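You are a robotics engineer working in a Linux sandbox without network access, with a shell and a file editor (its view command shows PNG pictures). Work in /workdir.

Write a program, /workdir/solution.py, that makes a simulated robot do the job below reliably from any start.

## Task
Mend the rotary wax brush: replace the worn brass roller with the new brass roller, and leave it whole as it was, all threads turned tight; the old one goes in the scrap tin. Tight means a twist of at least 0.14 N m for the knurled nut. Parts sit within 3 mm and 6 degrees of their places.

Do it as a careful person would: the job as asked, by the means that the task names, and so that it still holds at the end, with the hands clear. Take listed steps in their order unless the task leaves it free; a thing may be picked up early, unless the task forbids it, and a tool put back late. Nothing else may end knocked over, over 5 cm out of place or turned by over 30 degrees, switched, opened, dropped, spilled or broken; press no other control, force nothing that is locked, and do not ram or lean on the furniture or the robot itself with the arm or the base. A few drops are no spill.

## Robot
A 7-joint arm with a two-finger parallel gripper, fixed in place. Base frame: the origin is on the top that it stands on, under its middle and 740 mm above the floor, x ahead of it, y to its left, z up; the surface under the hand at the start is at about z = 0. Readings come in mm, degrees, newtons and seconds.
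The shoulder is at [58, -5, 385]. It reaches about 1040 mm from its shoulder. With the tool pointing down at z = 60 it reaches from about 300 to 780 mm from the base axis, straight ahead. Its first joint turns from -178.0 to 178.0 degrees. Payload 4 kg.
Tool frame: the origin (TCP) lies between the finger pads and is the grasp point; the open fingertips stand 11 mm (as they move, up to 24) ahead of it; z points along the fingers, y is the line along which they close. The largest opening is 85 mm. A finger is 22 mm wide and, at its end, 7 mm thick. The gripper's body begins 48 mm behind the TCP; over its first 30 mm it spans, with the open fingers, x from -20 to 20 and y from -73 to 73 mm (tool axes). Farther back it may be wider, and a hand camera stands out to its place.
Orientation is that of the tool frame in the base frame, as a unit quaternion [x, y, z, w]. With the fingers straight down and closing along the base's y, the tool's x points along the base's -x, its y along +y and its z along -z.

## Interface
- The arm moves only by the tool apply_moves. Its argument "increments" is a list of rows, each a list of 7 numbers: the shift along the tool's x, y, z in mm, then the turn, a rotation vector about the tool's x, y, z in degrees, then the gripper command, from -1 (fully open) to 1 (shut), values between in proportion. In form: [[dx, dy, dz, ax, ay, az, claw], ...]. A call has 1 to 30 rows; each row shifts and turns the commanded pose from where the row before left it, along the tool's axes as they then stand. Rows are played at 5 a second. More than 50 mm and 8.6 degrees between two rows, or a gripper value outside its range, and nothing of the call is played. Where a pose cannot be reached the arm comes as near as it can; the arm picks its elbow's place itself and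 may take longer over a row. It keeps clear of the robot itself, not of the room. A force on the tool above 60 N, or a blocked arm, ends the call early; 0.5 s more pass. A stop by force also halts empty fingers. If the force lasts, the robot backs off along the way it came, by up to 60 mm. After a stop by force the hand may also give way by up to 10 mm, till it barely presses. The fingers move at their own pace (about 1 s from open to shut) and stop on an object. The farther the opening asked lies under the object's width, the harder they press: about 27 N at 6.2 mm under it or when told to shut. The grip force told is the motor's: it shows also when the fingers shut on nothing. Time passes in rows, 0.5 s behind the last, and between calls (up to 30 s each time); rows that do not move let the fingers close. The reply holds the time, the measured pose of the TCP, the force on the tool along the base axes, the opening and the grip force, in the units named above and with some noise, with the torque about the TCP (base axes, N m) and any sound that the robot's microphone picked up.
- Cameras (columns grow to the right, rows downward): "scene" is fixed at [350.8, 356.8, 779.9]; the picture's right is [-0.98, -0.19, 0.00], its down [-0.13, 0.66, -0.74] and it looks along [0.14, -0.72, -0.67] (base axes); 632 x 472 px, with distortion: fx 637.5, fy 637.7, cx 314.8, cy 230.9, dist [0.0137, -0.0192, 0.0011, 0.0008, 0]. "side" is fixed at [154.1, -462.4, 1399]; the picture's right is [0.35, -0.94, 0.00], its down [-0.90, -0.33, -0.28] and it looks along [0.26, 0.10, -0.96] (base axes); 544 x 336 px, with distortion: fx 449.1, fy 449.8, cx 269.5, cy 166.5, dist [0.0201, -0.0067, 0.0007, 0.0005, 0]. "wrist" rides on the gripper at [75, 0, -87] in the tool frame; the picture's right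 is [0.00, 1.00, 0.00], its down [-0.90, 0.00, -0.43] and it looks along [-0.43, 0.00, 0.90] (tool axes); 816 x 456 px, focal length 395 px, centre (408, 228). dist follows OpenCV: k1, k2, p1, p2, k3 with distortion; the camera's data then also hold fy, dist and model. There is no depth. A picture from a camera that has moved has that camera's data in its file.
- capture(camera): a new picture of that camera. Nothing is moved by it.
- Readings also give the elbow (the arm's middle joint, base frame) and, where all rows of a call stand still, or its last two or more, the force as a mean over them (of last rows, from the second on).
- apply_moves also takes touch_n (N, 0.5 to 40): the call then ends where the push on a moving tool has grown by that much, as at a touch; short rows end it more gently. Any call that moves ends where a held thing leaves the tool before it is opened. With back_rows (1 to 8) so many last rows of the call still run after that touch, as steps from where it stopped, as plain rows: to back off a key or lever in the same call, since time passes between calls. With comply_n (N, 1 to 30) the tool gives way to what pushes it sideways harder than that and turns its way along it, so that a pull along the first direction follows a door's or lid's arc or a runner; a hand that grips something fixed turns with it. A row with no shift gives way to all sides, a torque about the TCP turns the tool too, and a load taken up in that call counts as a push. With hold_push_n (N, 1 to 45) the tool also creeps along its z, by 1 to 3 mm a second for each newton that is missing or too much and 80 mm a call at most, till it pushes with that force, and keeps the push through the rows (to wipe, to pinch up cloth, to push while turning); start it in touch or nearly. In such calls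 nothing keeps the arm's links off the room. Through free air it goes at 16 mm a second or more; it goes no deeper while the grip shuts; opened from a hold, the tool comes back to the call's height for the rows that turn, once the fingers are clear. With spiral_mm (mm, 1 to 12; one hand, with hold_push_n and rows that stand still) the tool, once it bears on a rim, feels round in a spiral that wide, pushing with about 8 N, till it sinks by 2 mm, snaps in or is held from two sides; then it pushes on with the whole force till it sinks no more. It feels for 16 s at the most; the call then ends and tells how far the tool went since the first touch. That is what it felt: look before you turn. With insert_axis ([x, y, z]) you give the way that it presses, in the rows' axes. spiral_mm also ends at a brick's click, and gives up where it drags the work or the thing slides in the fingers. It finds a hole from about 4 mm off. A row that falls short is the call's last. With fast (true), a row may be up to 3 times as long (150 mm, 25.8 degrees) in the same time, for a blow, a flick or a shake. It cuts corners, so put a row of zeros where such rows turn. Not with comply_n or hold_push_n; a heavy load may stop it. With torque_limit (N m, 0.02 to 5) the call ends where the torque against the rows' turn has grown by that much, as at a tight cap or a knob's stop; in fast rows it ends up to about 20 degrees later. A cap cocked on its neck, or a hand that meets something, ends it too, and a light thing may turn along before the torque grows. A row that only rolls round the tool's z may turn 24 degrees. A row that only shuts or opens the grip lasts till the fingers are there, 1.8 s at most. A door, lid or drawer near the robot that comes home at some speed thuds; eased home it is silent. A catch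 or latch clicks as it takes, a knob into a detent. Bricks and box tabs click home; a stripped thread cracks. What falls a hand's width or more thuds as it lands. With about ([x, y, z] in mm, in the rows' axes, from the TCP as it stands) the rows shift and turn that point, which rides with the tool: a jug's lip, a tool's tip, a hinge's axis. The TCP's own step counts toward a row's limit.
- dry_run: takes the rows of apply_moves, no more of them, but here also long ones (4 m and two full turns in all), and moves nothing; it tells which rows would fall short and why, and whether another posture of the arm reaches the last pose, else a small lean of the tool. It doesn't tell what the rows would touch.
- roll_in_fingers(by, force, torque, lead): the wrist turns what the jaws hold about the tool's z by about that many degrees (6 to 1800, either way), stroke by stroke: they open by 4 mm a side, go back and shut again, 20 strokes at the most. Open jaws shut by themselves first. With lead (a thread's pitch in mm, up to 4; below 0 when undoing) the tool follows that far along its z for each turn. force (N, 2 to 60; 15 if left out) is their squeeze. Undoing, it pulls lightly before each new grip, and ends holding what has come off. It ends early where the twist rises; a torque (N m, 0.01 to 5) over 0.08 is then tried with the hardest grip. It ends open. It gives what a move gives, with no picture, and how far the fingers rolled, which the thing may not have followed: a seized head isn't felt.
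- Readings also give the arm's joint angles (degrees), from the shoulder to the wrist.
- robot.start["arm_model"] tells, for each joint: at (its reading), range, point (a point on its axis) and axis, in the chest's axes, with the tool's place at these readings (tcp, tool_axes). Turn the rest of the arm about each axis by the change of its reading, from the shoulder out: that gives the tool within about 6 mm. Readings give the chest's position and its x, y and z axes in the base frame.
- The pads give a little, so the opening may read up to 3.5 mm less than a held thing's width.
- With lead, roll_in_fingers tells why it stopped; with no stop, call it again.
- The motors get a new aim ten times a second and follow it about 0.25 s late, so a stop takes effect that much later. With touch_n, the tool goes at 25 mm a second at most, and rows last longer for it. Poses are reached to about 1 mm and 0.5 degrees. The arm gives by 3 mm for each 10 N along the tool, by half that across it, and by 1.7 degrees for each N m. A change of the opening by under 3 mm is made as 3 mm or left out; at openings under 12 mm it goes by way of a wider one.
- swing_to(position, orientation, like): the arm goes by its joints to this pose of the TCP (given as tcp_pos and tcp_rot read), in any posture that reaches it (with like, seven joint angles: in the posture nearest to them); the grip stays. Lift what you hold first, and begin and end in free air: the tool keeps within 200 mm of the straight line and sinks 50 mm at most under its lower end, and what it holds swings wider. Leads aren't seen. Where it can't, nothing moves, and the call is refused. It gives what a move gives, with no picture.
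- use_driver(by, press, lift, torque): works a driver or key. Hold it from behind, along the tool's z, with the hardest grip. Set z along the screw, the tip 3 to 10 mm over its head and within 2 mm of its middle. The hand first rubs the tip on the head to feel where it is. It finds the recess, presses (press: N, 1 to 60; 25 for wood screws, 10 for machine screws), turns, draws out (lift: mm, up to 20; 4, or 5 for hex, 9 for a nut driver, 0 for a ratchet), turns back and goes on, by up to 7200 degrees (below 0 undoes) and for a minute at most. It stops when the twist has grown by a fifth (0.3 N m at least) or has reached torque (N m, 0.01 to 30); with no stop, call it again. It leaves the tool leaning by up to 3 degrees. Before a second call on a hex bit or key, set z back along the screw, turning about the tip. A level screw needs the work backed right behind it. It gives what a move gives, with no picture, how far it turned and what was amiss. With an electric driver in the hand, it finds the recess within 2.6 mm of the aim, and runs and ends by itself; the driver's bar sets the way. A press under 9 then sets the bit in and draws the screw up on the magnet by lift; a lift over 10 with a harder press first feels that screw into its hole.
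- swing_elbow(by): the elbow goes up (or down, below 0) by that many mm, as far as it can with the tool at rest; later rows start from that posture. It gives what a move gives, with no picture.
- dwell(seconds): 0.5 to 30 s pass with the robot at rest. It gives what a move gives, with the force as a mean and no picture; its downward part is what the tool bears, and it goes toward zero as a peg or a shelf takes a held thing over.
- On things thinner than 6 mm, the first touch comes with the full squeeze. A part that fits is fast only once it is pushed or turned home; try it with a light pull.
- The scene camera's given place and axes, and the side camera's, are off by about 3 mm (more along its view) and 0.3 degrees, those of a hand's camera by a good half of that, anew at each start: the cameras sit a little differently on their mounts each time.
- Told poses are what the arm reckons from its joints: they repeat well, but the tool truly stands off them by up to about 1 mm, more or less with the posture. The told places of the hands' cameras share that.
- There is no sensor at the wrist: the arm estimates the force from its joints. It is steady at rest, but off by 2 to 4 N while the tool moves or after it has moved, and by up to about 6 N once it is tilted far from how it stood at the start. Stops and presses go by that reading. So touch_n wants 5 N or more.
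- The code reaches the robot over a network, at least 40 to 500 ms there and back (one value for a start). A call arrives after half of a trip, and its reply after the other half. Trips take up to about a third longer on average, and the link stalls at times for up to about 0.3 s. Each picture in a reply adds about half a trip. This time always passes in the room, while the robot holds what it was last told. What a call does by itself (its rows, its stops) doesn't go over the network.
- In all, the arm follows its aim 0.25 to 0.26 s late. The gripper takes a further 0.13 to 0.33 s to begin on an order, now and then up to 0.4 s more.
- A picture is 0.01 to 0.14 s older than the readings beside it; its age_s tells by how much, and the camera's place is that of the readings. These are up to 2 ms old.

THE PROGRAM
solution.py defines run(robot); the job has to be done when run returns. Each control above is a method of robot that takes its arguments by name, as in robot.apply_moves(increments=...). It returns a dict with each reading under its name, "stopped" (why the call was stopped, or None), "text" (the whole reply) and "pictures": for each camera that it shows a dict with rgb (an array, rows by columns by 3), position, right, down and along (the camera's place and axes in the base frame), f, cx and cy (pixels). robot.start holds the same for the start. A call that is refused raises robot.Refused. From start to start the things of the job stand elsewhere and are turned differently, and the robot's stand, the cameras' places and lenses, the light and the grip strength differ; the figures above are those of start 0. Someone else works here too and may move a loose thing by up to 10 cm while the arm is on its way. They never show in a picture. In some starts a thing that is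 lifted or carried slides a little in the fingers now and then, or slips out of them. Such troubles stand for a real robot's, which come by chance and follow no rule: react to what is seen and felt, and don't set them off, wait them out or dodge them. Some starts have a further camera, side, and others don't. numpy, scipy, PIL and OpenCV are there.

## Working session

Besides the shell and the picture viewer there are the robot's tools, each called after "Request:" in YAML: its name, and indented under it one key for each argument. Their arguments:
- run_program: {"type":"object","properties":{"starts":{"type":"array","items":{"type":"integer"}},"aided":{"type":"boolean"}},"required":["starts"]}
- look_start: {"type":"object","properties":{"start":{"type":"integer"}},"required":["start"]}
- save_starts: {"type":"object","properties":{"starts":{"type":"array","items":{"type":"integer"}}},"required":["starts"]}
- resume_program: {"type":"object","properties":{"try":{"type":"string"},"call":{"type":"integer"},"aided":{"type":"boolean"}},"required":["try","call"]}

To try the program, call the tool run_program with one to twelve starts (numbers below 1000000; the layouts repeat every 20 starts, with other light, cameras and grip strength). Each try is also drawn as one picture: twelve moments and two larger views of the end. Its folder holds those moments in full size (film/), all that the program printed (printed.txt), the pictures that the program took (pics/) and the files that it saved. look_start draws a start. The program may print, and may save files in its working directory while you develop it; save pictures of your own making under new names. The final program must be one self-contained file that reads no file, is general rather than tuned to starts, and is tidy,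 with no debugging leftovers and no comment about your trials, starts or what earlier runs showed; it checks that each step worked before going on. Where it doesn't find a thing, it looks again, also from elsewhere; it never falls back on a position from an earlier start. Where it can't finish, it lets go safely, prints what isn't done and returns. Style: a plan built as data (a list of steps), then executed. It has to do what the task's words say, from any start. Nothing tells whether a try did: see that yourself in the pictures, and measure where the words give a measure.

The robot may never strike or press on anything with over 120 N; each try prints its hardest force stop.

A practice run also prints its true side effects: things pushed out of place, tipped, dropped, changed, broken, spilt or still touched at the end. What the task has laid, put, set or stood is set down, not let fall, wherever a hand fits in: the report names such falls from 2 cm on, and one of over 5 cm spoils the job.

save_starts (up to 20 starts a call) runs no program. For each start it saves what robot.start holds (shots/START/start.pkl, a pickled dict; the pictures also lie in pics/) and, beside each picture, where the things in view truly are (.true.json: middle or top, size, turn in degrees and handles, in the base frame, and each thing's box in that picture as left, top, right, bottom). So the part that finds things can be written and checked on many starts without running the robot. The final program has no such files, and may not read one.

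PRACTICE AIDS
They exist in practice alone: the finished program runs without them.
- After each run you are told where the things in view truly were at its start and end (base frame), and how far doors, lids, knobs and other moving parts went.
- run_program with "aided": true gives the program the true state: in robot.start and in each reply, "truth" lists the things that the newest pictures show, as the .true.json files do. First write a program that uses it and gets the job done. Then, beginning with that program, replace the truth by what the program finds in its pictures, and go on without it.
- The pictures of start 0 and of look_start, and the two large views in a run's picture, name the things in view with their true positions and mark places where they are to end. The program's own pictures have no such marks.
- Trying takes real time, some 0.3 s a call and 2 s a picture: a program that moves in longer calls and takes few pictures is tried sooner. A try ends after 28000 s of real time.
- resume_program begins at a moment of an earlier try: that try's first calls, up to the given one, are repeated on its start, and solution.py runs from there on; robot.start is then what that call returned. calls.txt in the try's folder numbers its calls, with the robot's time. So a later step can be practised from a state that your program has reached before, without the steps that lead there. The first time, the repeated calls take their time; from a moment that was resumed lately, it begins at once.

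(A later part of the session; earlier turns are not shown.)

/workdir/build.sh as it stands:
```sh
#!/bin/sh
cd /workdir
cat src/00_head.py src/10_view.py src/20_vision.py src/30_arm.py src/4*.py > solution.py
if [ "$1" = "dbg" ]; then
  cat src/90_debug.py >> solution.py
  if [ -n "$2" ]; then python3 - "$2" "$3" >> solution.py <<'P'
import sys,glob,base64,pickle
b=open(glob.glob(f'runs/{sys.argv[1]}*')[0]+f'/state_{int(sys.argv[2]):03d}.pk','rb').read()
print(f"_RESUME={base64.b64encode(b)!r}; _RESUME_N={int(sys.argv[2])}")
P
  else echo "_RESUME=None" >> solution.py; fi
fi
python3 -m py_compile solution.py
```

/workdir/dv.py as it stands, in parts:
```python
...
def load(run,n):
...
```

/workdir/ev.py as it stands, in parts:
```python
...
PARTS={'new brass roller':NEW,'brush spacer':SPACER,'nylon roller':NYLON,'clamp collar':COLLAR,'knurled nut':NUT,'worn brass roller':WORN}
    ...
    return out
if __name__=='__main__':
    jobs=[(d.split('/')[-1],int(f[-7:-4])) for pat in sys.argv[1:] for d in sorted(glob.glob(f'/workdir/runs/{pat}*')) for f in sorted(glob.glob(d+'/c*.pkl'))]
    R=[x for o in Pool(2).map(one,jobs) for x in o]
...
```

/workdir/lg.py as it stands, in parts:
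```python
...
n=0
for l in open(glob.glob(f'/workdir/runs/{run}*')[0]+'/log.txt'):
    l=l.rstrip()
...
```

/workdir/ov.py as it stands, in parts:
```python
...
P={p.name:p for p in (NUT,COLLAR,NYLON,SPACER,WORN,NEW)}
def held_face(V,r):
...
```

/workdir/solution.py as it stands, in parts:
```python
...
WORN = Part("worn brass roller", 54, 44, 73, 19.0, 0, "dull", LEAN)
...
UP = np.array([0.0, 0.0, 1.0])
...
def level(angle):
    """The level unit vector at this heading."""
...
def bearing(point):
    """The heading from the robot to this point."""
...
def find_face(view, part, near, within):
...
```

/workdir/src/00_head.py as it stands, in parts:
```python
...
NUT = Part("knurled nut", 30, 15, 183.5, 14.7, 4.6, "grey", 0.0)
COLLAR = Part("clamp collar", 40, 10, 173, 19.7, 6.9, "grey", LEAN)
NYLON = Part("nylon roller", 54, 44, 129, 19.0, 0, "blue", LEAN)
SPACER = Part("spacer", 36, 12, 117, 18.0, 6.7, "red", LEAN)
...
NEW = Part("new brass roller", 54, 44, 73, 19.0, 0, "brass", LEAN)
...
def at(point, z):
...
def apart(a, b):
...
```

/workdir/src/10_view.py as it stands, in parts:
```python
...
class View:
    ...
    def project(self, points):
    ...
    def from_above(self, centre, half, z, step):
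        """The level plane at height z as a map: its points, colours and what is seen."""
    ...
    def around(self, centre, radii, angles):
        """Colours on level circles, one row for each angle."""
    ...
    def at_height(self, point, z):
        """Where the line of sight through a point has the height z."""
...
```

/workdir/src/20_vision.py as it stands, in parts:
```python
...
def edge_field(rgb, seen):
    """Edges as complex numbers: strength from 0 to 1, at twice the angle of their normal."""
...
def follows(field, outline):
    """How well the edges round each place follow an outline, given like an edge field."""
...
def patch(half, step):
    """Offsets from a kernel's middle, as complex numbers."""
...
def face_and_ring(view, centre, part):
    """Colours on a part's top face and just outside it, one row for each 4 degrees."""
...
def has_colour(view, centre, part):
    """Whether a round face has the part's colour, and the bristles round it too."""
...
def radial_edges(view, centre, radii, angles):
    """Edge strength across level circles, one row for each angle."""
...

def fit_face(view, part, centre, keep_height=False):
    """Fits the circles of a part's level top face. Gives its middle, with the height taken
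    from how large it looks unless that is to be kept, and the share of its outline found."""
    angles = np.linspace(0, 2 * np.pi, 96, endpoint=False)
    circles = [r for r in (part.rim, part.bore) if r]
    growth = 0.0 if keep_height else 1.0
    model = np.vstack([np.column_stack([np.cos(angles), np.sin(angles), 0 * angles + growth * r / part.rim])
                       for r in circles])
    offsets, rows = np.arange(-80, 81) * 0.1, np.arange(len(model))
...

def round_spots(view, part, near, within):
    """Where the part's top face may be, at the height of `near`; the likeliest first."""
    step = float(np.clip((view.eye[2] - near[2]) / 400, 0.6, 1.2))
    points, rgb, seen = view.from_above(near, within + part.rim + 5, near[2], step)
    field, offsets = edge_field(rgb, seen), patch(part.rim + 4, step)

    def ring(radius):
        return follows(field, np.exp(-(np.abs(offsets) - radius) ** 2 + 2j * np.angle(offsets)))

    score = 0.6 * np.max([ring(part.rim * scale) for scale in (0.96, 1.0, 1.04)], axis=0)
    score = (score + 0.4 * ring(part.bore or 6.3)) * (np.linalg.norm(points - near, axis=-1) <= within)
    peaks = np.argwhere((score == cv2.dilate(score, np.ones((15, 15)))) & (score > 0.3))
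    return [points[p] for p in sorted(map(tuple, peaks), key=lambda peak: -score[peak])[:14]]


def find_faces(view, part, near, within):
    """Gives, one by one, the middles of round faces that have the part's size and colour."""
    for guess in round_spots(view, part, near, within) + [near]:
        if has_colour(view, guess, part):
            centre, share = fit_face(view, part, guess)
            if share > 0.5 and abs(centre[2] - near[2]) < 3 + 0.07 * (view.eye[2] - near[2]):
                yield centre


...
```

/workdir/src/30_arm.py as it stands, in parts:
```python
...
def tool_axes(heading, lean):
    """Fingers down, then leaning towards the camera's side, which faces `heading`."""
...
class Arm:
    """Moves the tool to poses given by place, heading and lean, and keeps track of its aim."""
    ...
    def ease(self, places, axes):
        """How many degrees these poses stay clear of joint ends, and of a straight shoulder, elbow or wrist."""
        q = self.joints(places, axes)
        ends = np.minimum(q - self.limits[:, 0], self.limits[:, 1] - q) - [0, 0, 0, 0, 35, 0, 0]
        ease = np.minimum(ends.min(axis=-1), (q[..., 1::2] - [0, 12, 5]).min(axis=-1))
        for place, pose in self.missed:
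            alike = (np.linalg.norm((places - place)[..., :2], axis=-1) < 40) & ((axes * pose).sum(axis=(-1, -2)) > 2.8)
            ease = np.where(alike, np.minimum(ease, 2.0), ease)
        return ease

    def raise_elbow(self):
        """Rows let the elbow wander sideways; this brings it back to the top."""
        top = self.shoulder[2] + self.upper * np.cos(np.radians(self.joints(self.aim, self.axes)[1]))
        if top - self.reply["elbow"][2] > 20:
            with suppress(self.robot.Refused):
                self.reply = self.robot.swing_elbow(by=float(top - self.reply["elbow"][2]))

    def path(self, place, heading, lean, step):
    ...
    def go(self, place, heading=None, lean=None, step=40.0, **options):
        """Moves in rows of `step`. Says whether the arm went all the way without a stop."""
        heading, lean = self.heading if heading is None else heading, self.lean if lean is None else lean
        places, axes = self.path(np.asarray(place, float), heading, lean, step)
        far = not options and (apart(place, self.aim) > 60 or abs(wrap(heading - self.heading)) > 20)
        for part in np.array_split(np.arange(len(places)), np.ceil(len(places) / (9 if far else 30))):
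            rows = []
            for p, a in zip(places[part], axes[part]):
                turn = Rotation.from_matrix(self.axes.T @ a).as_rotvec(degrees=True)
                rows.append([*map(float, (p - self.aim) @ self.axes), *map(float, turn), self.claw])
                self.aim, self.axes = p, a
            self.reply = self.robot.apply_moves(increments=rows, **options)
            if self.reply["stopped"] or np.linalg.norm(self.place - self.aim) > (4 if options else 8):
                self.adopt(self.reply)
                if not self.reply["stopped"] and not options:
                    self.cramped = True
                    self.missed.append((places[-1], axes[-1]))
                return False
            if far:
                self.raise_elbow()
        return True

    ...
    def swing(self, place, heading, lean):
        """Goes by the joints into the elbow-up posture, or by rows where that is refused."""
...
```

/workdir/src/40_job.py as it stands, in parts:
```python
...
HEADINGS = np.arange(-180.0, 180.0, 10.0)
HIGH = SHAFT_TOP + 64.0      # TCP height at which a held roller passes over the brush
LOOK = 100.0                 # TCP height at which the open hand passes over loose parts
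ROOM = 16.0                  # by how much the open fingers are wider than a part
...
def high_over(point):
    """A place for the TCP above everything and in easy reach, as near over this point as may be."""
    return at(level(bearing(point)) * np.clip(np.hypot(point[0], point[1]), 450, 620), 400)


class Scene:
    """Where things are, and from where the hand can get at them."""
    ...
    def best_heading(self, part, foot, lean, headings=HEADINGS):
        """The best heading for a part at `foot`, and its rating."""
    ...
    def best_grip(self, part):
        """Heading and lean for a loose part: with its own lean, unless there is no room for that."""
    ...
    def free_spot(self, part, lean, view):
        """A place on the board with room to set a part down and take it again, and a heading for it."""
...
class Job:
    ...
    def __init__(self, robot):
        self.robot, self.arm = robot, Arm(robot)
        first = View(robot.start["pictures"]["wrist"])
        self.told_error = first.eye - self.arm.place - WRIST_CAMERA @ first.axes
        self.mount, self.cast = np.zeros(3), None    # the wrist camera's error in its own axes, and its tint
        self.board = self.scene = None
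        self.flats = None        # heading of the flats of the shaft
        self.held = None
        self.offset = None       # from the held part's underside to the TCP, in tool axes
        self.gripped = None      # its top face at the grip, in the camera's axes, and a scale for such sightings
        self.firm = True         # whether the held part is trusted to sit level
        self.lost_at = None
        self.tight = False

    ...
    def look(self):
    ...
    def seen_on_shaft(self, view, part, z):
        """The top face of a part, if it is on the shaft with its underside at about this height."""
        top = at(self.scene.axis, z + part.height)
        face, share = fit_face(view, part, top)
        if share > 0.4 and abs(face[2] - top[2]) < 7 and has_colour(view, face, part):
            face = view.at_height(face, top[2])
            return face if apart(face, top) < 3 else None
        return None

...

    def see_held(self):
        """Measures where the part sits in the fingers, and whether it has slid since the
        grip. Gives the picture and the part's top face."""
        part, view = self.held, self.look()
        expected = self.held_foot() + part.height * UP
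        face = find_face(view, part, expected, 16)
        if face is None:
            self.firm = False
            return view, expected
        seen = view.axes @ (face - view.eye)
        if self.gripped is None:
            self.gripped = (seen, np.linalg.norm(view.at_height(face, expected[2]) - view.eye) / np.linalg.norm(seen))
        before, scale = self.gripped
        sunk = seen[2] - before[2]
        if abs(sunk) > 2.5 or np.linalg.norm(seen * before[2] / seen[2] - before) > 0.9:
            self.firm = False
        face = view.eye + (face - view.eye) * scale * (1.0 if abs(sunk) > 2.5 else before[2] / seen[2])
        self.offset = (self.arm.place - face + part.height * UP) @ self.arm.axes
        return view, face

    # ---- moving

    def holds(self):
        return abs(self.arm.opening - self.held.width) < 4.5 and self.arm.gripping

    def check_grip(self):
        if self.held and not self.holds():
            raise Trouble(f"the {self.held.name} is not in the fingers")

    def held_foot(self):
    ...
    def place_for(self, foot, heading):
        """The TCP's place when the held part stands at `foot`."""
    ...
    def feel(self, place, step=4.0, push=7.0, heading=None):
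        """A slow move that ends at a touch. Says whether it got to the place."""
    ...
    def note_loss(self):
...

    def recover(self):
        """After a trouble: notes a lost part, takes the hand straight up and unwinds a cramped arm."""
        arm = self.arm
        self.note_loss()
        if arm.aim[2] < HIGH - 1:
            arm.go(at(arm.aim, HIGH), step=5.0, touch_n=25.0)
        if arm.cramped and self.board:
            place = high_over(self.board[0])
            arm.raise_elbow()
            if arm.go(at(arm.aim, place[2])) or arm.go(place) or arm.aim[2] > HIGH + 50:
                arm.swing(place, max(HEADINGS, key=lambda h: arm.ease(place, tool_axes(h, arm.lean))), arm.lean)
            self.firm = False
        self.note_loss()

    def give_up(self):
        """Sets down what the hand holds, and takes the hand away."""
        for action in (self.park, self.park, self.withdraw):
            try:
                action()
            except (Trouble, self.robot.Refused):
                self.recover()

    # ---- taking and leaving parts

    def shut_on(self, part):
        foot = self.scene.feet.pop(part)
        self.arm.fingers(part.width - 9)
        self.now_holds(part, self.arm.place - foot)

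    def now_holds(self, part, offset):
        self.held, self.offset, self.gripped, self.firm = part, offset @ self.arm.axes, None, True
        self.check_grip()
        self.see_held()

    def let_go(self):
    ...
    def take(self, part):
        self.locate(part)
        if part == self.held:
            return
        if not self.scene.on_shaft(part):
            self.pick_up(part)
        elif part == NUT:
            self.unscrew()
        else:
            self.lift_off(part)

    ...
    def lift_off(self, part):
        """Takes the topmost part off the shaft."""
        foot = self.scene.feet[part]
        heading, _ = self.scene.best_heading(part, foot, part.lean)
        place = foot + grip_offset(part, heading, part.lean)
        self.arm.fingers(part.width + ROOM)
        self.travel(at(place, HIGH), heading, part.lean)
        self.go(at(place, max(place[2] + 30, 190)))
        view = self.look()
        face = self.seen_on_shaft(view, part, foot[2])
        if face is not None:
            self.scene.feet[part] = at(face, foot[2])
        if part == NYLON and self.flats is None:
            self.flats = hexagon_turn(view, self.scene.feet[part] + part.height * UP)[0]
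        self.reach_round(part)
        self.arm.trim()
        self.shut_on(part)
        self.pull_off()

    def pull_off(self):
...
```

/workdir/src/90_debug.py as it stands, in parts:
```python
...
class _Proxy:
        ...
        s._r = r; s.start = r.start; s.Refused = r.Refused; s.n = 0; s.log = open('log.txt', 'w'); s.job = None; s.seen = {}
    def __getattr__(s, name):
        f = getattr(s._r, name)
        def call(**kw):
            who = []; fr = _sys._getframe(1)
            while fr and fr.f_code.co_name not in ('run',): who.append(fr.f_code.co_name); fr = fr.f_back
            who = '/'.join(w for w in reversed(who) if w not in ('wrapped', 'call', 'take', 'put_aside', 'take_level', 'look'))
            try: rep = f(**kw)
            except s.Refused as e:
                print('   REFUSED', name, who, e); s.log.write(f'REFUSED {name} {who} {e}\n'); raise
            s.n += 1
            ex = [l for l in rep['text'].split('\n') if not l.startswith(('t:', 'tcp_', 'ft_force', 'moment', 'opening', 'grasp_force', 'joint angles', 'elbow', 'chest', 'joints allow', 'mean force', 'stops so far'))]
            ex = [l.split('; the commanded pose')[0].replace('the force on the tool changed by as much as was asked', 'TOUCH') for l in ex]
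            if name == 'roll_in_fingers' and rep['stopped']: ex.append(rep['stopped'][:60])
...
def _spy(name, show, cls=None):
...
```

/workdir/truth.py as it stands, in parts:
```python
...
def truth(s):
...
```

```bash
cd /workdir && cat > t7.py <<'E'
from ov import *
for a in ['014_start24:250','014_start24:252','014_start24:256','014_start32:264','014_start32:266','014_start32:268']:
    run,n=a.split(':'); V,r=load(run,int(n)); p,top,f=held_face(V,r)
    print(a,r['who'][-30:],top.round(1))
    for seed in ([0,0,0],[.5,.7,0],[-.7,.4,.6]):
        near=top+seed
        print('    ',[((g-top)[:2].round(1).tolist(),(fit_face(V,p,g)[0]-top).round(1).tolist(),round(fit_face(V,p,g)[1],2)) for g in round_spots(V,p,near,16)])
E
python3 t7.py; python3 ov.py 014_start24:250 014_start24:252 014_start24:256
```

```text
014_start24:250 _up/shut_on/now_holds/see_held [ 485.  -386.    20.5]
     [([0.3, 0.9], [-2.9, -1.2, -5.2], 0.46), ([9.3, 2.7], [9.3, 3.9, -1.4], 0.66)]
     [([0.2, 1.0], [-3.0, -1.2, -5.2], 0.49), ([9.2, 2.8], [9.3, 3.9, -1.4], 0.66)]
     [([0.8, 1.3], [-1.2, -0.2, -1.9], 0.72), ([9.8, 3.1], [9.2, 3.9, -1.5], 0.66)]
014_start24:252 tighten/start_nut/see_held [ 485.  -386.    34.5]
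     [([-0.3, 0.9], [-1.1, -0.2, -1.1], 0.73), ([8.7, 2.7], [12.0, 6.7, 7.4], 0.56)]
     [([-0.4, 1.0], [-1.1, -0.2, -1.1], 0.73), ([8.6, 2.2], [7.3, 1.8, -5.4], 0.62)]
     [([0.2, 0.7], [-1.1, -0.2, -1.1], 0.73), ([9.2, 2.5], [7.2, 1.8, -5.3], 0.67)]
014_start24:256 tighten/start_nut/see_held [ 481.  -253.   227.5]
     [([-0.3, 0.3], [-1.2, 0.4, -1.2], 0.94)]
     [([-0.4, 0.4], [-1.2, 0.4, -1.2], 0.93)]
     [([0.2, 0.1], [-1.0, 0.3, -0.9], 0.94)]
014_start32:264 _up/shut_on/now_holds/see_held [ -79.  -516.    20.5]
     [([1.5, 0.3], [-0.4, 0.9, -2.0], 0.71), ([8.7, -5.1], [5.6, -3.7, -2.6], 0.56)]
     [([1.4, 0.4], [-2.5, 1.7, -5.4], 0.46), ([8.6, -5.0], [5.6, -3.7, -2.5], 0.57)]
     [([2.0, 0.1], [-2.5, 1.7, -5.4], 0.47), ([9.2, -5.3], [5.7, -3.6, -2.4], 0.59)]
014_start32:266 tighten/start_nut/see_held [ -79.  -515.    34.5]
     [([0.9, 0.3], [-0.7, 0.3, -1.4], 0.73), ([8.1, -5.7], [0.3, -3.8, -9.7], 0.58)]
     [([0.8, -0.2], [-0.7, 0.3, -1.4], 0.73), ([8.0, -5.6], [0.2, -3.8, -9.7], 0.56)]
     [([1.4, 0.1], [-0.7, 0.3, -1.4], 0.72), ([8.6, -5.3], [11.2, -4.7, 3.2], 0.6)]
014_start32:268 ighten/start_nut/park/see_held [ -80.  -516.   280.5]
     [([0.9, 0.3], [-0.8, 1.0, -1.9], 0.76), ([8.1, -5.1], [6.1, -3.9, -2.2], 0.61)]
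     [([0.8, 0.4], [-0.8, 1.0, -1.9], 0.76), ([8.6, -5.0], [6.0, -3.8, -2.4], 0.57)]
     [([1.4, 0.1], [-0.9, 1.0, -1.9], 0.76), ([8.6, -4.7], [6.3, -3.9, -1.8], 0.61), ([10.4, 0.1], [7.9, -0.2, -4.3], 0.56)]
```

View /workdir/m.png

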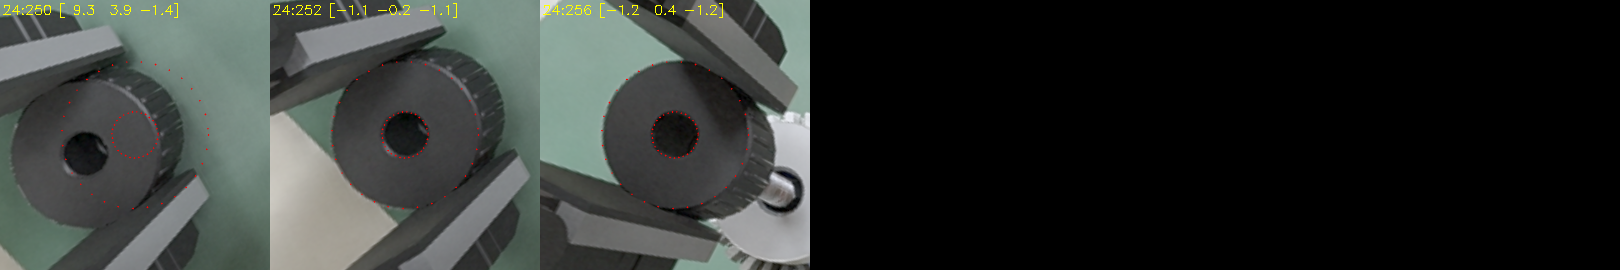

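```bash
cd /workdir && cat > ds.py <<'E'
"""dataset of candidates with features"""
from ev import *
def spots(view, part, near, within):
    step = float(np.clip((view.eye[2] - near[2]) / 400, 0.6, 1.2))
    points, rgb, seen = view.from_above(near, within + part.rim + 5, near[2], step)
    field, offsets = edge_field(rgb, seen), patch(part.rim + 4, step)
    ring=lambda radius: follows(field, np.exp(-(np.abs(offsets) - radius) ** 2 + 2j * np.angle(offsets)))
    a=np.max([ring(part.rim * scale) for scale in (0.96, 1.0, 1.04)], axis=0); b=ring(part.bore or 6.3)
    score = (.6*a + 0.4 * b) * (np.linalg.norm(points - near, axis=-1) <= within)
    peaks = np.argwhere((score == cv2.dilate(score, np.ones((15, 15)))) & (score > 0.2))
    return [(points[p],a[p],b[p]) for p in sorted(map(tuple, peaks), key=lambda peak: -score[peak])[:6]]
def one(a):
    run,n=a; V,r=load(run,n); out=[]
    if abs(V.focal[0]-395.3)>1 or not np.any(r['mount']): return out
    T={x['name']:x for x in r['truth'] or [] if 'centre' in x}
    for name,p in PARTS.items():
        if name not in T or T[name]['tilt']>4: continue
        top=np.array(T[name]['centre'])+[0,0,p.height/2]; held=r['held']==p.name
        px=V.project(top); shaft=apart(top,r['axis'])<10 and not held; d=V.eye[2]-top[2]
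        if held and 'lift_off' in r['who']: continue
        between=d<140 and np.linalg.norm(px-[408,330])<60
        if shaft and not (p==NUT): continue
        if not(40<px[0]<776 and 40<px[1]<(290 if not(held or between or shaft) else 400)) or (r['held'] and not held and np.linalg.norm(px-[408,340])<130): continue
        kind='shaft' if shaft else 'held' if held else 'between' if between else 'near' if d<230 else 'far'
        for i,(g,ra,rb) in enumerate(spots(V,p,top+[.5,.4,0],16 if held or shaft else 40)):
            c,share=fit_face(V,p,g); face,_=face_and_ring(V,c,p); face=np.median(np.log(face+14).reshape(-1,3),0)
            hole=np.log(V.around(c,np.array([.3,.6])*(p.bore or 6),np.arange(0,6.2,.4))[0]+14)
            out.append(dict(run=run,n=n,part=p.name.split()[0],kind=kind,rank=i,true=apart(g,top)<3+d/100,rim=ra,bore=rb,share=share,dz=c[2]-top[2],err=(V.at_height(c,top[2])-top)[:2],hole=np.percentile(np.linalg.norm(hole-face,axis=-1),70),col=has_colour(V,g,p),d=d))
    return out
if __name__=='__main__':
    jobs=[(d.split('/')[-1],int(f[-7:-4])) for pat in sys.argv[1:] for d in sorted(glob.glob(f'/workdir/runs/{pat}*')) for f in sorted(glob.glob(d+'/c*.pkl'))]
    R=[x for o in Pool(2).map(one,jobs) for x in o]; pickle.dump(R,open('ds.pk','wb'))
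E
time python3 ds.py 013 014; cat > ds2.py <<'E'
import pickle,numpy as np,collections
R=pickle.load(open('/workdir/ds.pk','rb')); G=collections.defaultdict(list)
for x in R: G[x['part'],x['kind'] if x['kind'] in('shaft','far') else 'close',x['true']].append(x)
for k in sorted(G):
    v=[x for x in G[k] if x['col'] or k[2]]
    if not v: continue
    f=lambda n,q: ' '.join(f'{a:.2f}' for a in np.percentile([x[n] for x in v],q))
    q=[0,3,50] if k[2] else [50,97,100]
    print(k,len(v),'notfirst',sum(x['rank']>0 for x in v) if k[2] else '','nocol',sum(not x['col'] for x in v),'| rim',f('rim',q),'| bore',f('bore',q),'| share',f('share',q),'| hole',f('hole',q))
E
python3 ds2.py
```

```text
multiprocessing.pool.RemoteTraceback: 
"""
Traceback (most recent call last):
  File "/workdir/ds.py", line 13, in one
    run,n=a; V,r=load(run,n); out=[]
                 ~~~~^^^^^^^
  File "/workdir/dv.py", line 5, in load
    d=glob.glob(f'/workdir/runs/{run}*')[0]; r=pickle.load(open(f'{d}/c{n:03d}.pkl','rb'))
                                                           ~~~~^^^^^^^^^^^^^^^^^^^^^^^^^^
FileNotFoundError: [Errno 2] No such file or directory: '/workdir/runs/013_start12/c021.pkl'
"""

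The above exception was the direct cause of the following exception:

Traceback (most recent call last):
  File "/workdir/ds.py", line 32, in <module>
    R=[x for o in Pool(2).map(one,jobs) for x in o]; pickle.dump(R,open('ds.pk','wb'))
                  ~~~~~~~~~~~^^^^^^^^^^
FileNotFoundError: [Errno 2] No such file or directory: '/workdir/runs/013_start12/c021.pkl'

real	2m53.410s
user	5m36.317s
sys	0m3.526s
Traceback (most recent call last):
  File "/workdir/ds2.py", line 2, in <module>
    R=pickle.load(open('/workdir/ds.pk','rb')); G=collections.defaultdict(list)
                  ~~~~^^^^^^^^^^^^^^^^^^^^^^^
FileNotFoundError: [Errno 2] No such file or directory: '/workdir/ds.pk'
```

```bash
cd /workdir && sed -i "s#d=glob.glob(f'/workdir/runs/{run}\*')\[0\]#d=sorted(glob.glob(f'/workdir/runs/{run}*'))[0]#" dv.py && sed -i "s#open(glob.glob(f'/workdir/runs/{run}\*')\[0\]#open(sorted(glob.glob(f'/workdir/runs/{run}*'))[0]#" lg.py && sed -i "s#open(glob.glob(f'runs/{sys.argv\[1\]}\*')\[0\]#open(sorted(glob.glob(f'runs/{sys.argv[1]}*'))[0]#" build.sh && export OMP_NUM_THREADS=1 OPENBLAS_NUM_THREADS=1 && time python3 ds.py 013 014; python3 ds2.py
```

```text
('clamp', 'close', np.False_) 177 notfirst  nocol 0 | rim 0.24 0.34 0.39 | bore 0.26 0.42 0.46 | share 0.53 0.68 0.71 | hole 0.73 1.55 1.83
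('clamp', 'close', np.True_) 167 notfirst 0 nocol 0 | rim 0.55 0.63 0.84 | bore 0.52 0.65 0.79 | share 0.59 0.61 0.81 | hole 0.81 0.90 2.06
('clamp', 'far', np.False_) 9 notfirst  nocol 0 | rim 0.34 0.41 0.42 | bore 0.24 0.31 0.31 | share 0.41 0.61 0.62 | hole 1.11 1.58 1.59
('clamp', 'far', np.True_) 146 notfirst 0 nocol 0 | rim 0.57 0.81 0.96 | bore 0.49 0.78 0.94 | share 0.61 0.68 0.83 | hole 1.67 1.87 2.74
('knurled', 'close', np.False_) 359 notfirst  nocol 0 | rim 0.25 0.52 0.59 | bore 0.23 0.35 0.38 | share 0.61 0.72 0.82 | hole 0.22 1.05 2.35
('knurled', 'close', np.True_) 243 notfirst 0 nocol 0 | rim 0.43 0.48 0.62 | bore 0.38 0.53 0.77 | share 0.49 0.65 0.78 | hole 0.46 0.62 1.74
('knurled', 'far', np.False_) 53 notfirst  nocol 0 | rim 0.30 0.45 0.57 | bore 0.24 0.33 0.36 | share 0.46 0.63 0.67 | hole 0.14 0.48 1.54
('knurled', 'far', np.True_) 303 notfirst 0 nocol 0 | rim 0.42 0.68 0.78 | bore 0.74 0.79 0.90 | share 0.56 0.69 0.83 | hole 1.22 1.46 1.81
('knurled', 'shaft', np.False_) 316 notfirst  nocol 0 | rim 0.26 0.54 0.57 | bore 0.23 0.36 0.42 | share 0.64 0.76 0.79 | hole 0.52 1.55 1.97
('knurled', 'shaft', np.True_) 140 notfirst 0 nocol 0 | rim 0.52 0.56 0.69 | bore 0.29 0.44 0.64 | share 0.58 0.65 0.77 | hole 0.51 0.60 1.35
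('new', 'close', np.False_) 74 notfirst  nocol 0 | rim 0.19 0.32 0.40 | bore 0.36 0.50 0.52 | share 0.57 0.70 0.76 | hole 1.10 1.46 1.87
('new', 'close', np.True_) 118 notfirst 0 nocol 0 | rim 0.50 0.53 0.60 | bore 0.41 0.41 0.67 | share 0.88 0.90 0.99 | hole 0.20 0.25 2.14
('new', 'far', np.False_) 135 notfirst  nocol 0 | rim 0.14 0.43 0.54 | bore 0.42 0.55 0.57 | share 0.52 0.81 0.89 | hole 1.04 1.69 1.95
('new', 'far', np.True_) 100 notfirst 0 nocol 0 | rim 0.41 0.42 0.60 | bore 0.69 0.77 0.91 | share 0.76 0.80 0.90 | hole 2.28 2.35 3.30
('nylon', 'close', np.False_) 164 notfirst  nocol 0 | rim 0.19 0.28 0.32 | bore 0.32 0.47 0.49 | share 0.58 0.70 0.73 | hole 0.84 1.45 1.54
('nylon', 'close', np.True_) 140 notfirst 0 nocol 0 | rim 0.32 0.40 0.48 | bore 0.58 0.63 0.73 | share 0.81 0.88 0.99 | hole 0.52 0.94 1.95
('nylon', 'far', np.False_) 182 notfirst  nocol 0 | rim 0.15 0.34 0.38 | bore 0.40 0.51 0.57 | share 0.51 0.67 0.73 | hole 0.96 1.60 1.77
('nylon', 'far', np.True_) 124 notfirst 0 nocol 0 | rim 0.31 0.35 0.65 | bore 0.67 0.71 0.89 | share 0.78 0.81 0.90 | hole 1.97 2.33 3.04
('spacer', 'close', np.False_) 294 notfirst  nocol 0 | rim 0.24 0.52 0.58 | bore 0.26 0.39 0.44 | share 0.63 0.72 0.77 | hole 0.79 1.17 1.81
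('spacer', 'close', np.True_) 144 notfirst 0 nocol 0 | rim 0.73 0.77 0.83 | bore 0.72 0.73 0.83 | share 0.49 0.59 0.76 | hole 0.71 0.89 1.64
('spacer', 'far', np.False_) 4 notfirst  nocol 0 | rim 0.21 0.30 0.31 | bore 0.28 0.33 0.33 | share 0.55 0.55 0.55 | hole 0.64 0.89 0.90
('spacer', 'far', np.True_) 86 notfirst 0 nocol 0 | rim 0.49 0.90 0.93 | bore 0.83 0.87 0.96 | share 0.67 0.71 0.95 | hole 1.54 1.63 2.41
('worn', 'close', np.False_) 97 notfirst  nocol 0 | rim 0.23 0.31 0.48 | bore 0.23 0.47 0.52 | share 0.57 0.71 0.72 | hole 0.25 2.10 2.19
('worn', 'close', np.True_) 40 notfirst 0 nocol 0 | rim 0.20 0.23 0.40 | bore 0.42 0.48 0.69 | share 0.89 0.89 0.95 | hole 1.10 1.12 1.70
('worn', 'far', np.False_) 599 notfirst  nocol 0 | rim 0.23 0.40 0.51 | bore 0.25 0.47 0.58 | share 0.56 0.72 0.77 | hole 0.72 1.80 2.10
('worn', 'far', np.True_) 139 notfirst 0 nocol 0 | rim 0.35 0.39 0.47 | bore 0.58 0.63 0.73 | share 0.56 0.63 0.78 | hole 1.94 1.97 2.43
real	1m24.638s
user	2m38.869s
sys	0m3.964s
```

```bash
cd /workdir && python3 - <<'E'
def sub(s,a,b):
    assert s.count(a)==1,(s.count(a),a); return s.replace(a,b)
p='src/20_vision.py'; s=open(p).read()
old=s[s.index('def fit_face'):s.index('def round_spots')]
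new='''def fit_face(view, part, centre):
    """Fits the circles of a part's level top face. Gives its middle, with the height taken
    from how large it looks, and the share of its outline that stands out from the grain."""
    angles = np.linspace(0, 2 * np.pi, 96, endpoint=False)
    circles = [r for r in (part.rim, part.bore) if r]
    model = np.vstack([np.column_stack([np.cos(angles), np.sin(angles), 0 * angles + r / part.rim])
                       for r in circles])
    offsets, rows = np.arange(-80, 81) * 0.1, np.arange(len(model))

    def edges():
        return np.vstack([radial_edges(view, centre, np.abs(r + offsets), angles) for r in circles])

    def moved(change):
        return view.eye + (centre + at(change, 0) - view.eye) / (1 + change[2] / part.rim)

    table = edges()
    table = table / (table + 0.5 * np.median(table.max(axis=1)) + 0.1)
    span = np.linspace(-1.5, 1.5, 13)
    trials = np.stack(np.meshgrid(span, span, span[1:-1]), -1).reshape(-1, 3)
    columns = np.clip(np.rint(trials @ model.T / 0.1).astype(int) + 80, 0, 160)
    centre = moved(trials[table[rows, columns].sum(axis=1).argmax()])
    for window in (0.8, 0.6, 0.5):
        table = edges()
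        peak = np.clip((table * np.exp(-0.5 * (offsets / window) ** 2)).argmax(axis=1), 4, 156)
        near = peak[:, None] + np.arange(-4, 5)
        mass = table[rows[:, None], near] ** 2 + 1e-9
        error, strength = (mass * offsets[near]).sum(1) / mass.sum(1), table[rows, peak]
        change = np.zeros(3)
        for _ in range(5):
            weight = strength / (strength + 0.4) / (1 + ((error - model @ change) / 0.2) ** 2) + 1e-6
            change = np.linalg.lstsq(model * weight[:, None], error * weight, rcond=None)[0]
        centre = moved(change)
    grain = np.median(table[:len(angles), 20:55])
    found = (np.abs(error - model @ change) < 0.6) & (strength > 3.5 * grain + 0.03)
    return centre, float(min(found.mean(), found[:len(angles)].mean() + 0.1))


'''
s=s.replace(old,new); open(p,'w').write(s)
E
export OMP_NUM_THREADS=1 OPENBLAS_NUM_THREADS=1; python3 ds.py 013 014; cat > ds2.py <<'E'
import pickle,numpy as np,collections
R=pickle.load(open('/workdir/ds.pk','rb')); G=collections.defaultdict(list)
for x in R: x['sc']=.6*x['rim']+.4*x['bore']; x['both']=x['sc']*x['share']; x['e']=np.hypot(*x['err']); G[x['part'],x['kind'] if x['kind'] in('shaft','far') else 'close',bool(x['true'])].append(x)
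for k in sorted(G):
    if not k[2]: continue
    v=G[k]; w=[x for x in G[k[0],k[1],False] if x['col']] or v[:1]
    f=lambda v,n,q: ' '.join(f'{a:.2f}' for a in np.percentile([x[n] for x in v],q))
    print(k[:2],'|'.join(f" {n} {f(v,n,[0,3])} / {f(w,n,[97,100])} " for n in('sc','share','both')),'dz',f(v,'dz',[1,50,99]))
E
python3 ds2.py
```

```text
('clamp', 'close')  sc 0.61 0.65 / 0.32 0.37 | share 0.62 0.75 / 0.42 0.45 | both 0.44 0.56 / 0.12 0.14  dz -1.53 0.90 3.93
('clamp', 'far')  sc 0.54 0.83 / 0.35 0.35 | share 0.73 0.83 / 0.41 0.42 | both 0.39 0.71 / 0.13 0.13  dz -0.42 5.90 14.73
('knurled', 'close')  sc 0.52 0.57 / 0.39 0.46 | share 0.55 0.78 / 0.39 0.60 | both 0.29 0.44 / 0.13 0.19  dz -4.10 -1.25 2.70
('knurled', 'far')  sc 0.60 0.76 / 0.38 0.46 | share 0.47 0.90 / 0.38 0.46 | both 0.28 0.69 / 0.12 0.22  dz -17.64 4.50 23.73
('knurled', 'shaft')  sc 0.46 0.52 / 0.37 0.40 | share 0.64 0.77 / 0.47 0.59 | both 0.32 0.43 / 0.15 0.19  dz -2.53 -0.92 1.82
('new', 'close')  sc 0.48 0.51 / 0.34 0.38 | share 0.81 0.90 / 0.54 0.55 | both 0.43 0.49 / 0.14 0.16  dz -1.50 -0.33 2.02
('new', 'far')  sc 0.61 0.62 / 0.40 0.44 | share 0.93 0.96 / 0.49 0.55 | both 0.60 0.61 / 0.12 0.16  dz -10.94 -0.22 4.97
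('nylon', 'close')  sc 0.49 0.52 / 0.29 0.32 | share 0.95 0.97 / 0.51 0.64 | both 0.46 0.52 / 0.13 0.14  dz -1.48 -0.14 1.07
('nylon', 'far')  sc 0.55 0.56 / 0.32 0.41 | share 0.93 0.96 / 0.55 0.58 | both 0.55 0.55 / 0.15 0.17  dz -9.23 -0.79 3.71
('spacer', 'close')  sc 0.76 0.78 / 0.41 0.44 | share 0.71 0.80 / 0.43 0.56 | both 0.61 0.67 / 0.15 0.24  dz -4.38 -2.18 1.39
('spacer', 'far')  sc 0.67 0.90 / 0.26 0.26 | share 0.78 0.92 / 0.45 0.45 | both 0.52 0.84 / 0.10 0.10  dz -11.84 -4.24 7.98
('worn', 'close')  sc 0.29 0.39 / 0.30 0.38 | share 0.92 0.92 / 0.57 0.58 | both 0.29 0.36 / 0.16 0.22  dz -1.45 0.21 1.76
('worn', 'far')  sc 0.52 0.52 / 0.34 0.38 | share 0.78 0.82 / 0.54 0.62 | both 0.44 0.48 / 0.14 0.19  dz -1.29 3.09 33.47
```

```bash
cd /workdir && python3 - <<'E'
def sub(s,a,b):
    assert s.count(a)==1,(s.count(a),a); return s.replace(a,b)
p='src/20_vision.py'; s=open(p).read()
s=sub(s,'''    """Where the part's top face may be, at the height of `near`; the likeliest first."""''','''    """Where the part's top face may be, at the height of `near`, with scores; the best first."""''')
s=sub(s,'''(score > 0.3))
    return [points[p] for p in sorted(map(tuple, peaks), key=lambda peak: -score[peak])[:14]]''','''(score > 0.26))
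    return [(points[p], score[p]) for p in sorted(map(tuple, peaks), key=lambda peak: -score[peak])[:14]]''')
s=sub(s,'''    for guess in round_spots(view, part, near, within) + [near]:''','''    for guess, score in round_spots(view, part, near, within):''')
s=sub(s,'''if share > 0.5 and abs(centre[2]''','''if score * share > 0.235 and abs(centre[2]''')
open(p,'w').write(s)
E
cat > t8.py <<'E'
from ov import *
import collections
S=collections.defaultdict(list); order=[NEW,SPACER,NYLON,COLLAR]
for d in sorted(glob.glob('/workdir/runs/01[34]*')):
    run=d.split('/')[-1]
    for f in sorted(glob.glob(d+'/c*.pkl')):
        n=int(f[-7:-4]); r=pickle.load(open(f,'rb'))
        if r['who'].split('/')[-1] not in('fit','lift_off'): continue
        V,r=load(run,n); p=[q for q in P.values() if q.name.split()[0 if q!=COLLAR else 1] in r['step']][0]
        for q in P.values():
            if q==NUT: continue
            top=at(r['axis'],q.seat+q.height); face,share=fit_face(V,q,top)
            if V.eye[2]-top[2]<30: continue
            ok=abs(face[2]-top[2])<7 and has_colour(V,face,q) and apart(V.at_height(face,top[2]),top)<3
            if q==p: S[r['who'].split('/')[-1],p.name].append((share,face[2]-top[2],ok))
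            elif ok and share>.3: print('false',run,n,p.name,'as',q.name,round(share,2))
for k in sorted(S):
    a=np.array(S[k]); print(k,len(a),np.sort(a[:,0])[:4].round(2),a[:,1].min().round(1),a[:,1].max().round(1),a[:,2].mean())
E
python3 t8.py | awk '/^false/{c[$4" "$(NF-2)" "$(NF-1)]++; if($NF>m[$4" "$(NF-2)" "$(NF-1)])m[$4" "$(NF-2)" "$(NF-1)]=$NF; next}{print}END{for(k in c)print k,c[k],m[k]}'
```

```text
('fit', 'clamp collar') 22 [0.83 0.84 0.87 0.9 ] -0.4 4.6 1.0
('fit', 'new brass roller') 23 [0.98 0.99 0.99 1.  ] -3.4 0.2 1.0
('fit', 'nylon roller') 23 [0.99 0.99 0.99 1.  ] -1.9 0.3 1.0
('fit', 'spacer') 23 [0.89 0.89 0.89 0.89] -1.1 2.7 1.0
('lift_off', 'clamp collar') 24 [0.85 0.9  0.95 0.98] -0.5 4.1 1.0
('lift_off', 'nylon roller') 23 [0.99 1.   1.   1.  ] -1.5 0.3 1.0
('lift_off', 'spacer') 23 [0.84 0.85 0.85 0.86] -0.9 3.7 1.0
('lift_off', 'worn brass roller') 23 [0.94 0.96 0.96 0.97] -0.3 2.8 1.0
worn clamp collar 20 0.56
new clamp collar 15 0.51
worn brass roller 10 1.0
```

```bash
cd /workdir && python3 - <<'E'
def sub(s,a,b):
    assert s.count(a)==1,(s.count(a),a); return s.replace(a,b)
p='src/40_job.py'; s=open(p).read()
s=sub(s,"if share > 0.4 and abs(face[2] - top[2]) < 7","if share > 0.62 and abs(face[2] - top[2]) < 7")
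s=sub(s,"self.gripped = None      # its top face at the grip, in the camera's axes, and a scale for such sightings","self.seen_at = None      # where in the picture its top face was last seen")
old=s[s.index('    def see_held'):s.index('    # ---- moving')]
s=s.replace(old,'''    def see_held(self):
        """Measures where the part sits in the fingers, and whether it has slid since the
        last look. Gives the picture and the part's top face."""
        part, view = self.held, self.look()
        expected = self.held_foot() + part.height * UP
        face = find_face(view, part, expected, 18)
        if face is None:
            self.firm = False
            return view, expected
        sunk = abs(face[2] - expected[2]) > 5.5
        if sunk or (self.seen_at is not None and np.linalg.norm(view.project(face) - self.seen_at) > 4.5):
            self.firm = False
        face = face if sunk else view.at_height(face, expected[2])
        self.offset, self.seen_at = (self.arm.place - face + part.height * UP) @ self.arm.axes, view.project(face)
        return view, face

''')
s=sub(s,'''        self.held, self.offset, self.gripped, self.firm = part, offset @ self.arm.axes, None, True
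        self.check_grip()
        self.see_held()
''','''        self.held, self.offset, self.seen_at, self.firm = part, offset @ self.arm.axes, None, True
        self.check_grip()
''')
s=sub(s,'''                self.shut_on(part)
                return self.go''','''                self.shut_on(part)
                self.see_held()
                return self.go''')
old=s[s.index('    def recover'):s.index('    # ---- taking and leaving')]
s=s.replace(old,'''    def recover(self):
        """After a trouble: notes a lost part, takes the hand straight up and unwinds a cramped arm."""
        arm = self.arm
        self.note_loss()
        if arm.aim[2] < HIGH - 1:
            arm.go(at(arm.aim, HIGH), step=5.0, touch_n=25.0)
        if arm.cramped:
            for _ in range(3):
                arm.raise_elbow(0.0)
                if arm.go(at(arm.aim, EASY[2])):
                    break
                arm.go(arm.aim + 50 * level(bearing(EASY - arm.aim)), step=5.0, touch_n=8.0)
            if arm.aim[2] > HIGH - 30:
                place = high_over(self.board[0] if self.board else EASY)
                arm.swing(place, max(HEADINGS, key=lambda h: arm.ease(place, tool_axes(h, arm.lean))), arm.lean)
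            self.firm = False
        self.note_loss()

    def give_up(self):
        """Sets down what the hand holds, if need be right below it, and takes the hand away."""
        for action in (self.park, self.park, self.put_below, self.withdraw):
            try:
                action()
            except (Trouble, self.robot.Refused):
                self.recover()

    def put_below(self):
        if self.held:
            self.feel(self.place_for(at(self.held_foot(), -5), self.arm.heading), 5.0)
            self.let_go()

''')
s=sub(s,'''LOOK = 100.0 ''','''EASY = np.array([520.0, 0.0, 400.0])     # a place for the TCP in easy reach, above everything
LOOK = 100.0 ''')
s=sub(s,"450, 620), 400)","450, 620), EASY[2])")
open(p,'w').write(s)
p='src/30_arm.py'; s=open(p).read()
s=sub(s,'''        """How many degrees these poses stay clear of joint ends, and of a straight shoulder, elbow or wrist."""
''','''        """How many degrees these poses stay clear of joint ends, of a straight shoulder, elbow
        or wrist, and of the post on the left of the robot's stand."""
''')
s=sub(s,'''        ease = np.minimum(ends.min(axis=-1), (q[..., 1::2] - [0, 12, 5]).min(axis=-1))
''','''        ease = np.minimum.reduce([ends.min(axis=-1), (q[..., 1::2] - [0, 12, 5]).min(axis=-1), 80 - q[..., 0]])
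''')
s=sub(s,'''    def raise_elbow(self):''','''    def raise_elbow(self, slack=14.0):''')
s=sub(s,'''        if top - self.reply["elbow"][2] > 20:
            with suppress(self.robot.Refused):
                self.reply = self.robot.swing_elbow(by=float(top - self.reply["elbow"][2]))
''','''        if top - self.reply["elbow"][2] > slack:
            with suppress(self.robot.Refused):
                self.reply = self.robot.swing_elbow(by=float(top - self.reply["elbow"][2] + 20))
''')
s=sub(s,'''                if not self.reply["stopped"] and not options:
''','''                if not self.reply["stopped"] and "out of reach" in self.reply["text"]:
''')
open(p,'w').write(s)
p='src/90_debug.py'; s=open(p).read()
import re
s=re.sub(r"_spy\('see_held'.*\n","_spy('see_held', lambda a, r: (a[0].firm, a[0].seen_at, a[0].arm.axes @ a[0].offset), Job)\n",s)
s=sub(s,'''            try: rep = f(**kw)
''','''            try: rep = s.maybe_drop(f, name, kw, who)
''')
s=sub(s,'''    def __getattr__(s, name):
''','''        s.rng = np.random.default_rng(int(abs(r.start['tcp_pos'][0] * 1000 + np.asarray(r.start['pictures']['wrist']['rgb']).sum())))
    def maybe_drop(s, f, name, kw, who):
        j = s.job
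        if not (_DROP and name == 'apply_moves' and j.held and j.arm.claw == kw['increments'][-1][6] and len(kw['increments']) >= 2 and 'recover' not in who and s.rng.random() < _DROP and j.held.name.split()[0] in _WHICH):
            return f(**kw)
        rows = [list(r) for r in kw['increments']]; k = int(s.rng.integers(0, len(rows) - 1)); rows = rows[:k + 4]
        for r in rows[k:]: r[6] = 1 - 2 * (j.held.width + 14) / 85
        f(**dict(kw, increments=rows)); f(increments=[[0] * 6 + [rows[-1][6]]] * 3)
        rep = dict(f(increments=[[0] * 6 + [j.arm.claw]])); rep['stopped'] = 'the held thing left the tool'
        s.log.write(f"   # FORCED DROP {j.held.name} in {who} row {k}/{len(kw['increments'])}\\n"); print('   forced drop', j.held.name, 'call', s.n + 1, who, rep['tcp_pos'])
        return rep
    def __getattr__(s, name):
''')
open(p,'w').write(s)
s=open('build.sh').read()
s=sub(s,'''  cat src/90_debug.py >> solution.py
''','''  cat src/90_debug.py >> solution.py
  echo "_DROP=${DROP:-0}; _WHICH='${WHICH:-knurled clamp nylon spacer worn new}'" >> solution.py
''')
open('build.sh','w').write(s)
E
cat > plan.py <<'E'
"""offline: ratings of the plan on all layouts"""
from dv import *
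from truth import truth
class V0:
    def around(s,c,r,a): return np.full((len(a),len(r),3),[60.,110,80]),np.ones((len(a),len(r)),bool)
for s in range(20):
    T=truth(s); st=pickle.load(open(f'shots/{s}/start.pkl','rb'))
    class R: start=st
    A=Arm(R); ax=at(T['knurled nut']['centre'],0); t=T['scrap tin top']
    S=Scene(A,ax,t['yaw'] if (ax-t['top'])[:2]@level(t['yaw'])[:2]>0 else t['yaw']+180,(np.array(t['top'],float),t['yaw']))
    S.feet[NEW]=at(T['new brass roller']['centre'],5); out=[]
    for p in (NUT,COLLAR,NYLON,SPACER):
        h,r=S.best_heading(p,at(ax,p.seat),p.lean); A.axes=tool_axes(h,p.lean)
        S.feet[p],h2=S.free_spot(p,p.lean,V0()); A.axes=tool_axes(h2,p.lean); out.append(f'{r:.0f}/{S.best_heading(p,S.feet[p],p.lean)[1]:.0f}')
    out.append('worn %.0f tin %.0f'%(S.best_heading(WORN,at(ax,73),40.)[1],S.best_heading(WORN,at(t['top'],9),40.)[1]))
    out.append('picks '+' '.join('%.0f'%S.best_heading(p,S.feet[p],p.lean)[1] for p in (NEW,SPACER,NYLON,COLLAR,NUT)))
    out.append('hex %.0f'%min(S.best_heading(NEW,at(ax,73),40.,k+np.arange(0,360,60.))[1] for k in range(0,60,10)))
    print(s,*out,S.best_grip(NEW))
E
python3 plan.py
```

```text
0 44/44 44/44 44/35 44/39 worn 44 tin 34 picks 33 39 34 44 41 hex 41 (-100.0, 40.0)
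1 44/44 43/37 44/37 44/44 worn 44 tin 34 picks 32 44 37 36 42 hex 43 (-140.0, 40.0)
2 44/44 44/44 44/35 43/39 worn 44 tin 34 picks 34 39 34 44 41 hex 41 (-130.0, 40.0)
3 44/44 44/37 44/36 44/44 worn 44 tin 34 picks 39 44 35 36 41 hex 43 (-130.0, 40.0)
4 44/44 44/36 44/35 44/44 worn 44 tin 34 picks 29 44 35 36 41 hex 43 (-90.0, 40.0)
5 44/44 44/37 44/42 44/44 worn 44 tin 34 picks 32 44 42 25 41 hex 43 (-80.0, 40.0)
6 44/44 44/44 44/35 44/39 worn 44 tin 34 picks 33 39 34 44 41 hex 41 (-100.0, 40.0)
7 42/42 44/44 44/44 44/44 worn 44 tin 22 picks 44 44 44 42 41 hex 43 (130.0, 40.0)
8 44/44 44/38 43/29 43/42 worn 44 tin 34 picks 41 42 29 35 43 hex 43 (-70.0, 40.0)
9 44/44 44/44 44/36 44/44 worn 44 tin 34 picks 36 44 35 44 41 hex 43 (-130.0, 40.0)
10 44/44 44/36 44/36 44/44 worn 44 tin 34 picks 25 44 36 34 41 hex 43 (-90.0, 40.0)
11 44/44 44/37 44/35 44/44 worn 44 tin 34 picks 34 44 33 34 41 hex 43 (-100.0, 40.0)
12 44/44 43/37 44/35 44/42 worn 44 tin 33 picks 30 42 35 36 41 hex 41 (-160.0, 40.0)
13 44/44 44/37 44/42 44/44 worn 44 tin 34 picks 22 44 42 33 41 hex 43 (-80.0, 40.0)
14 44/44 44/36 44/30 44/44 worn 44 tin 35 picks 36 44 29 24 41 hex 42 (-170.0, 40.0)
15 44/44 44/36 44/42 44/36 worn 44 tin 34 picks 32 36 42 36 41 hex 41 (60.0, 40.0)
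16 44/44 44/37 44/43 44/36 worn 44 tin 34 picks 32 36 43 36 41 hex 41 (-80.0, 40.0)
17 44/44 44/36 44/44 44/33 worn 44 tin 34 picks 32 33 44 33 41 hex 43 (-170.0, 40.0)
18 44/44 44/44 44/34 44/44 worn 44 tin 34 picks 34 44 34 44 41 hex 43 (-130.0, 40.0)
19 42/44 43/36 44/33 43/42 worn 40 tin 33 picks 32 42 32 33 43 hex 37 (-130.0, 40.0)
```

```bash
cd /workdir && DROP=0.08 ./build.sh dbg && tail -3 solution.py
```

```text
    print('real', round(_time.time() - t0))
_DROP=0.08; _WHICH='knurled clamp nylon spacer worn new'
_RESUME=None
```

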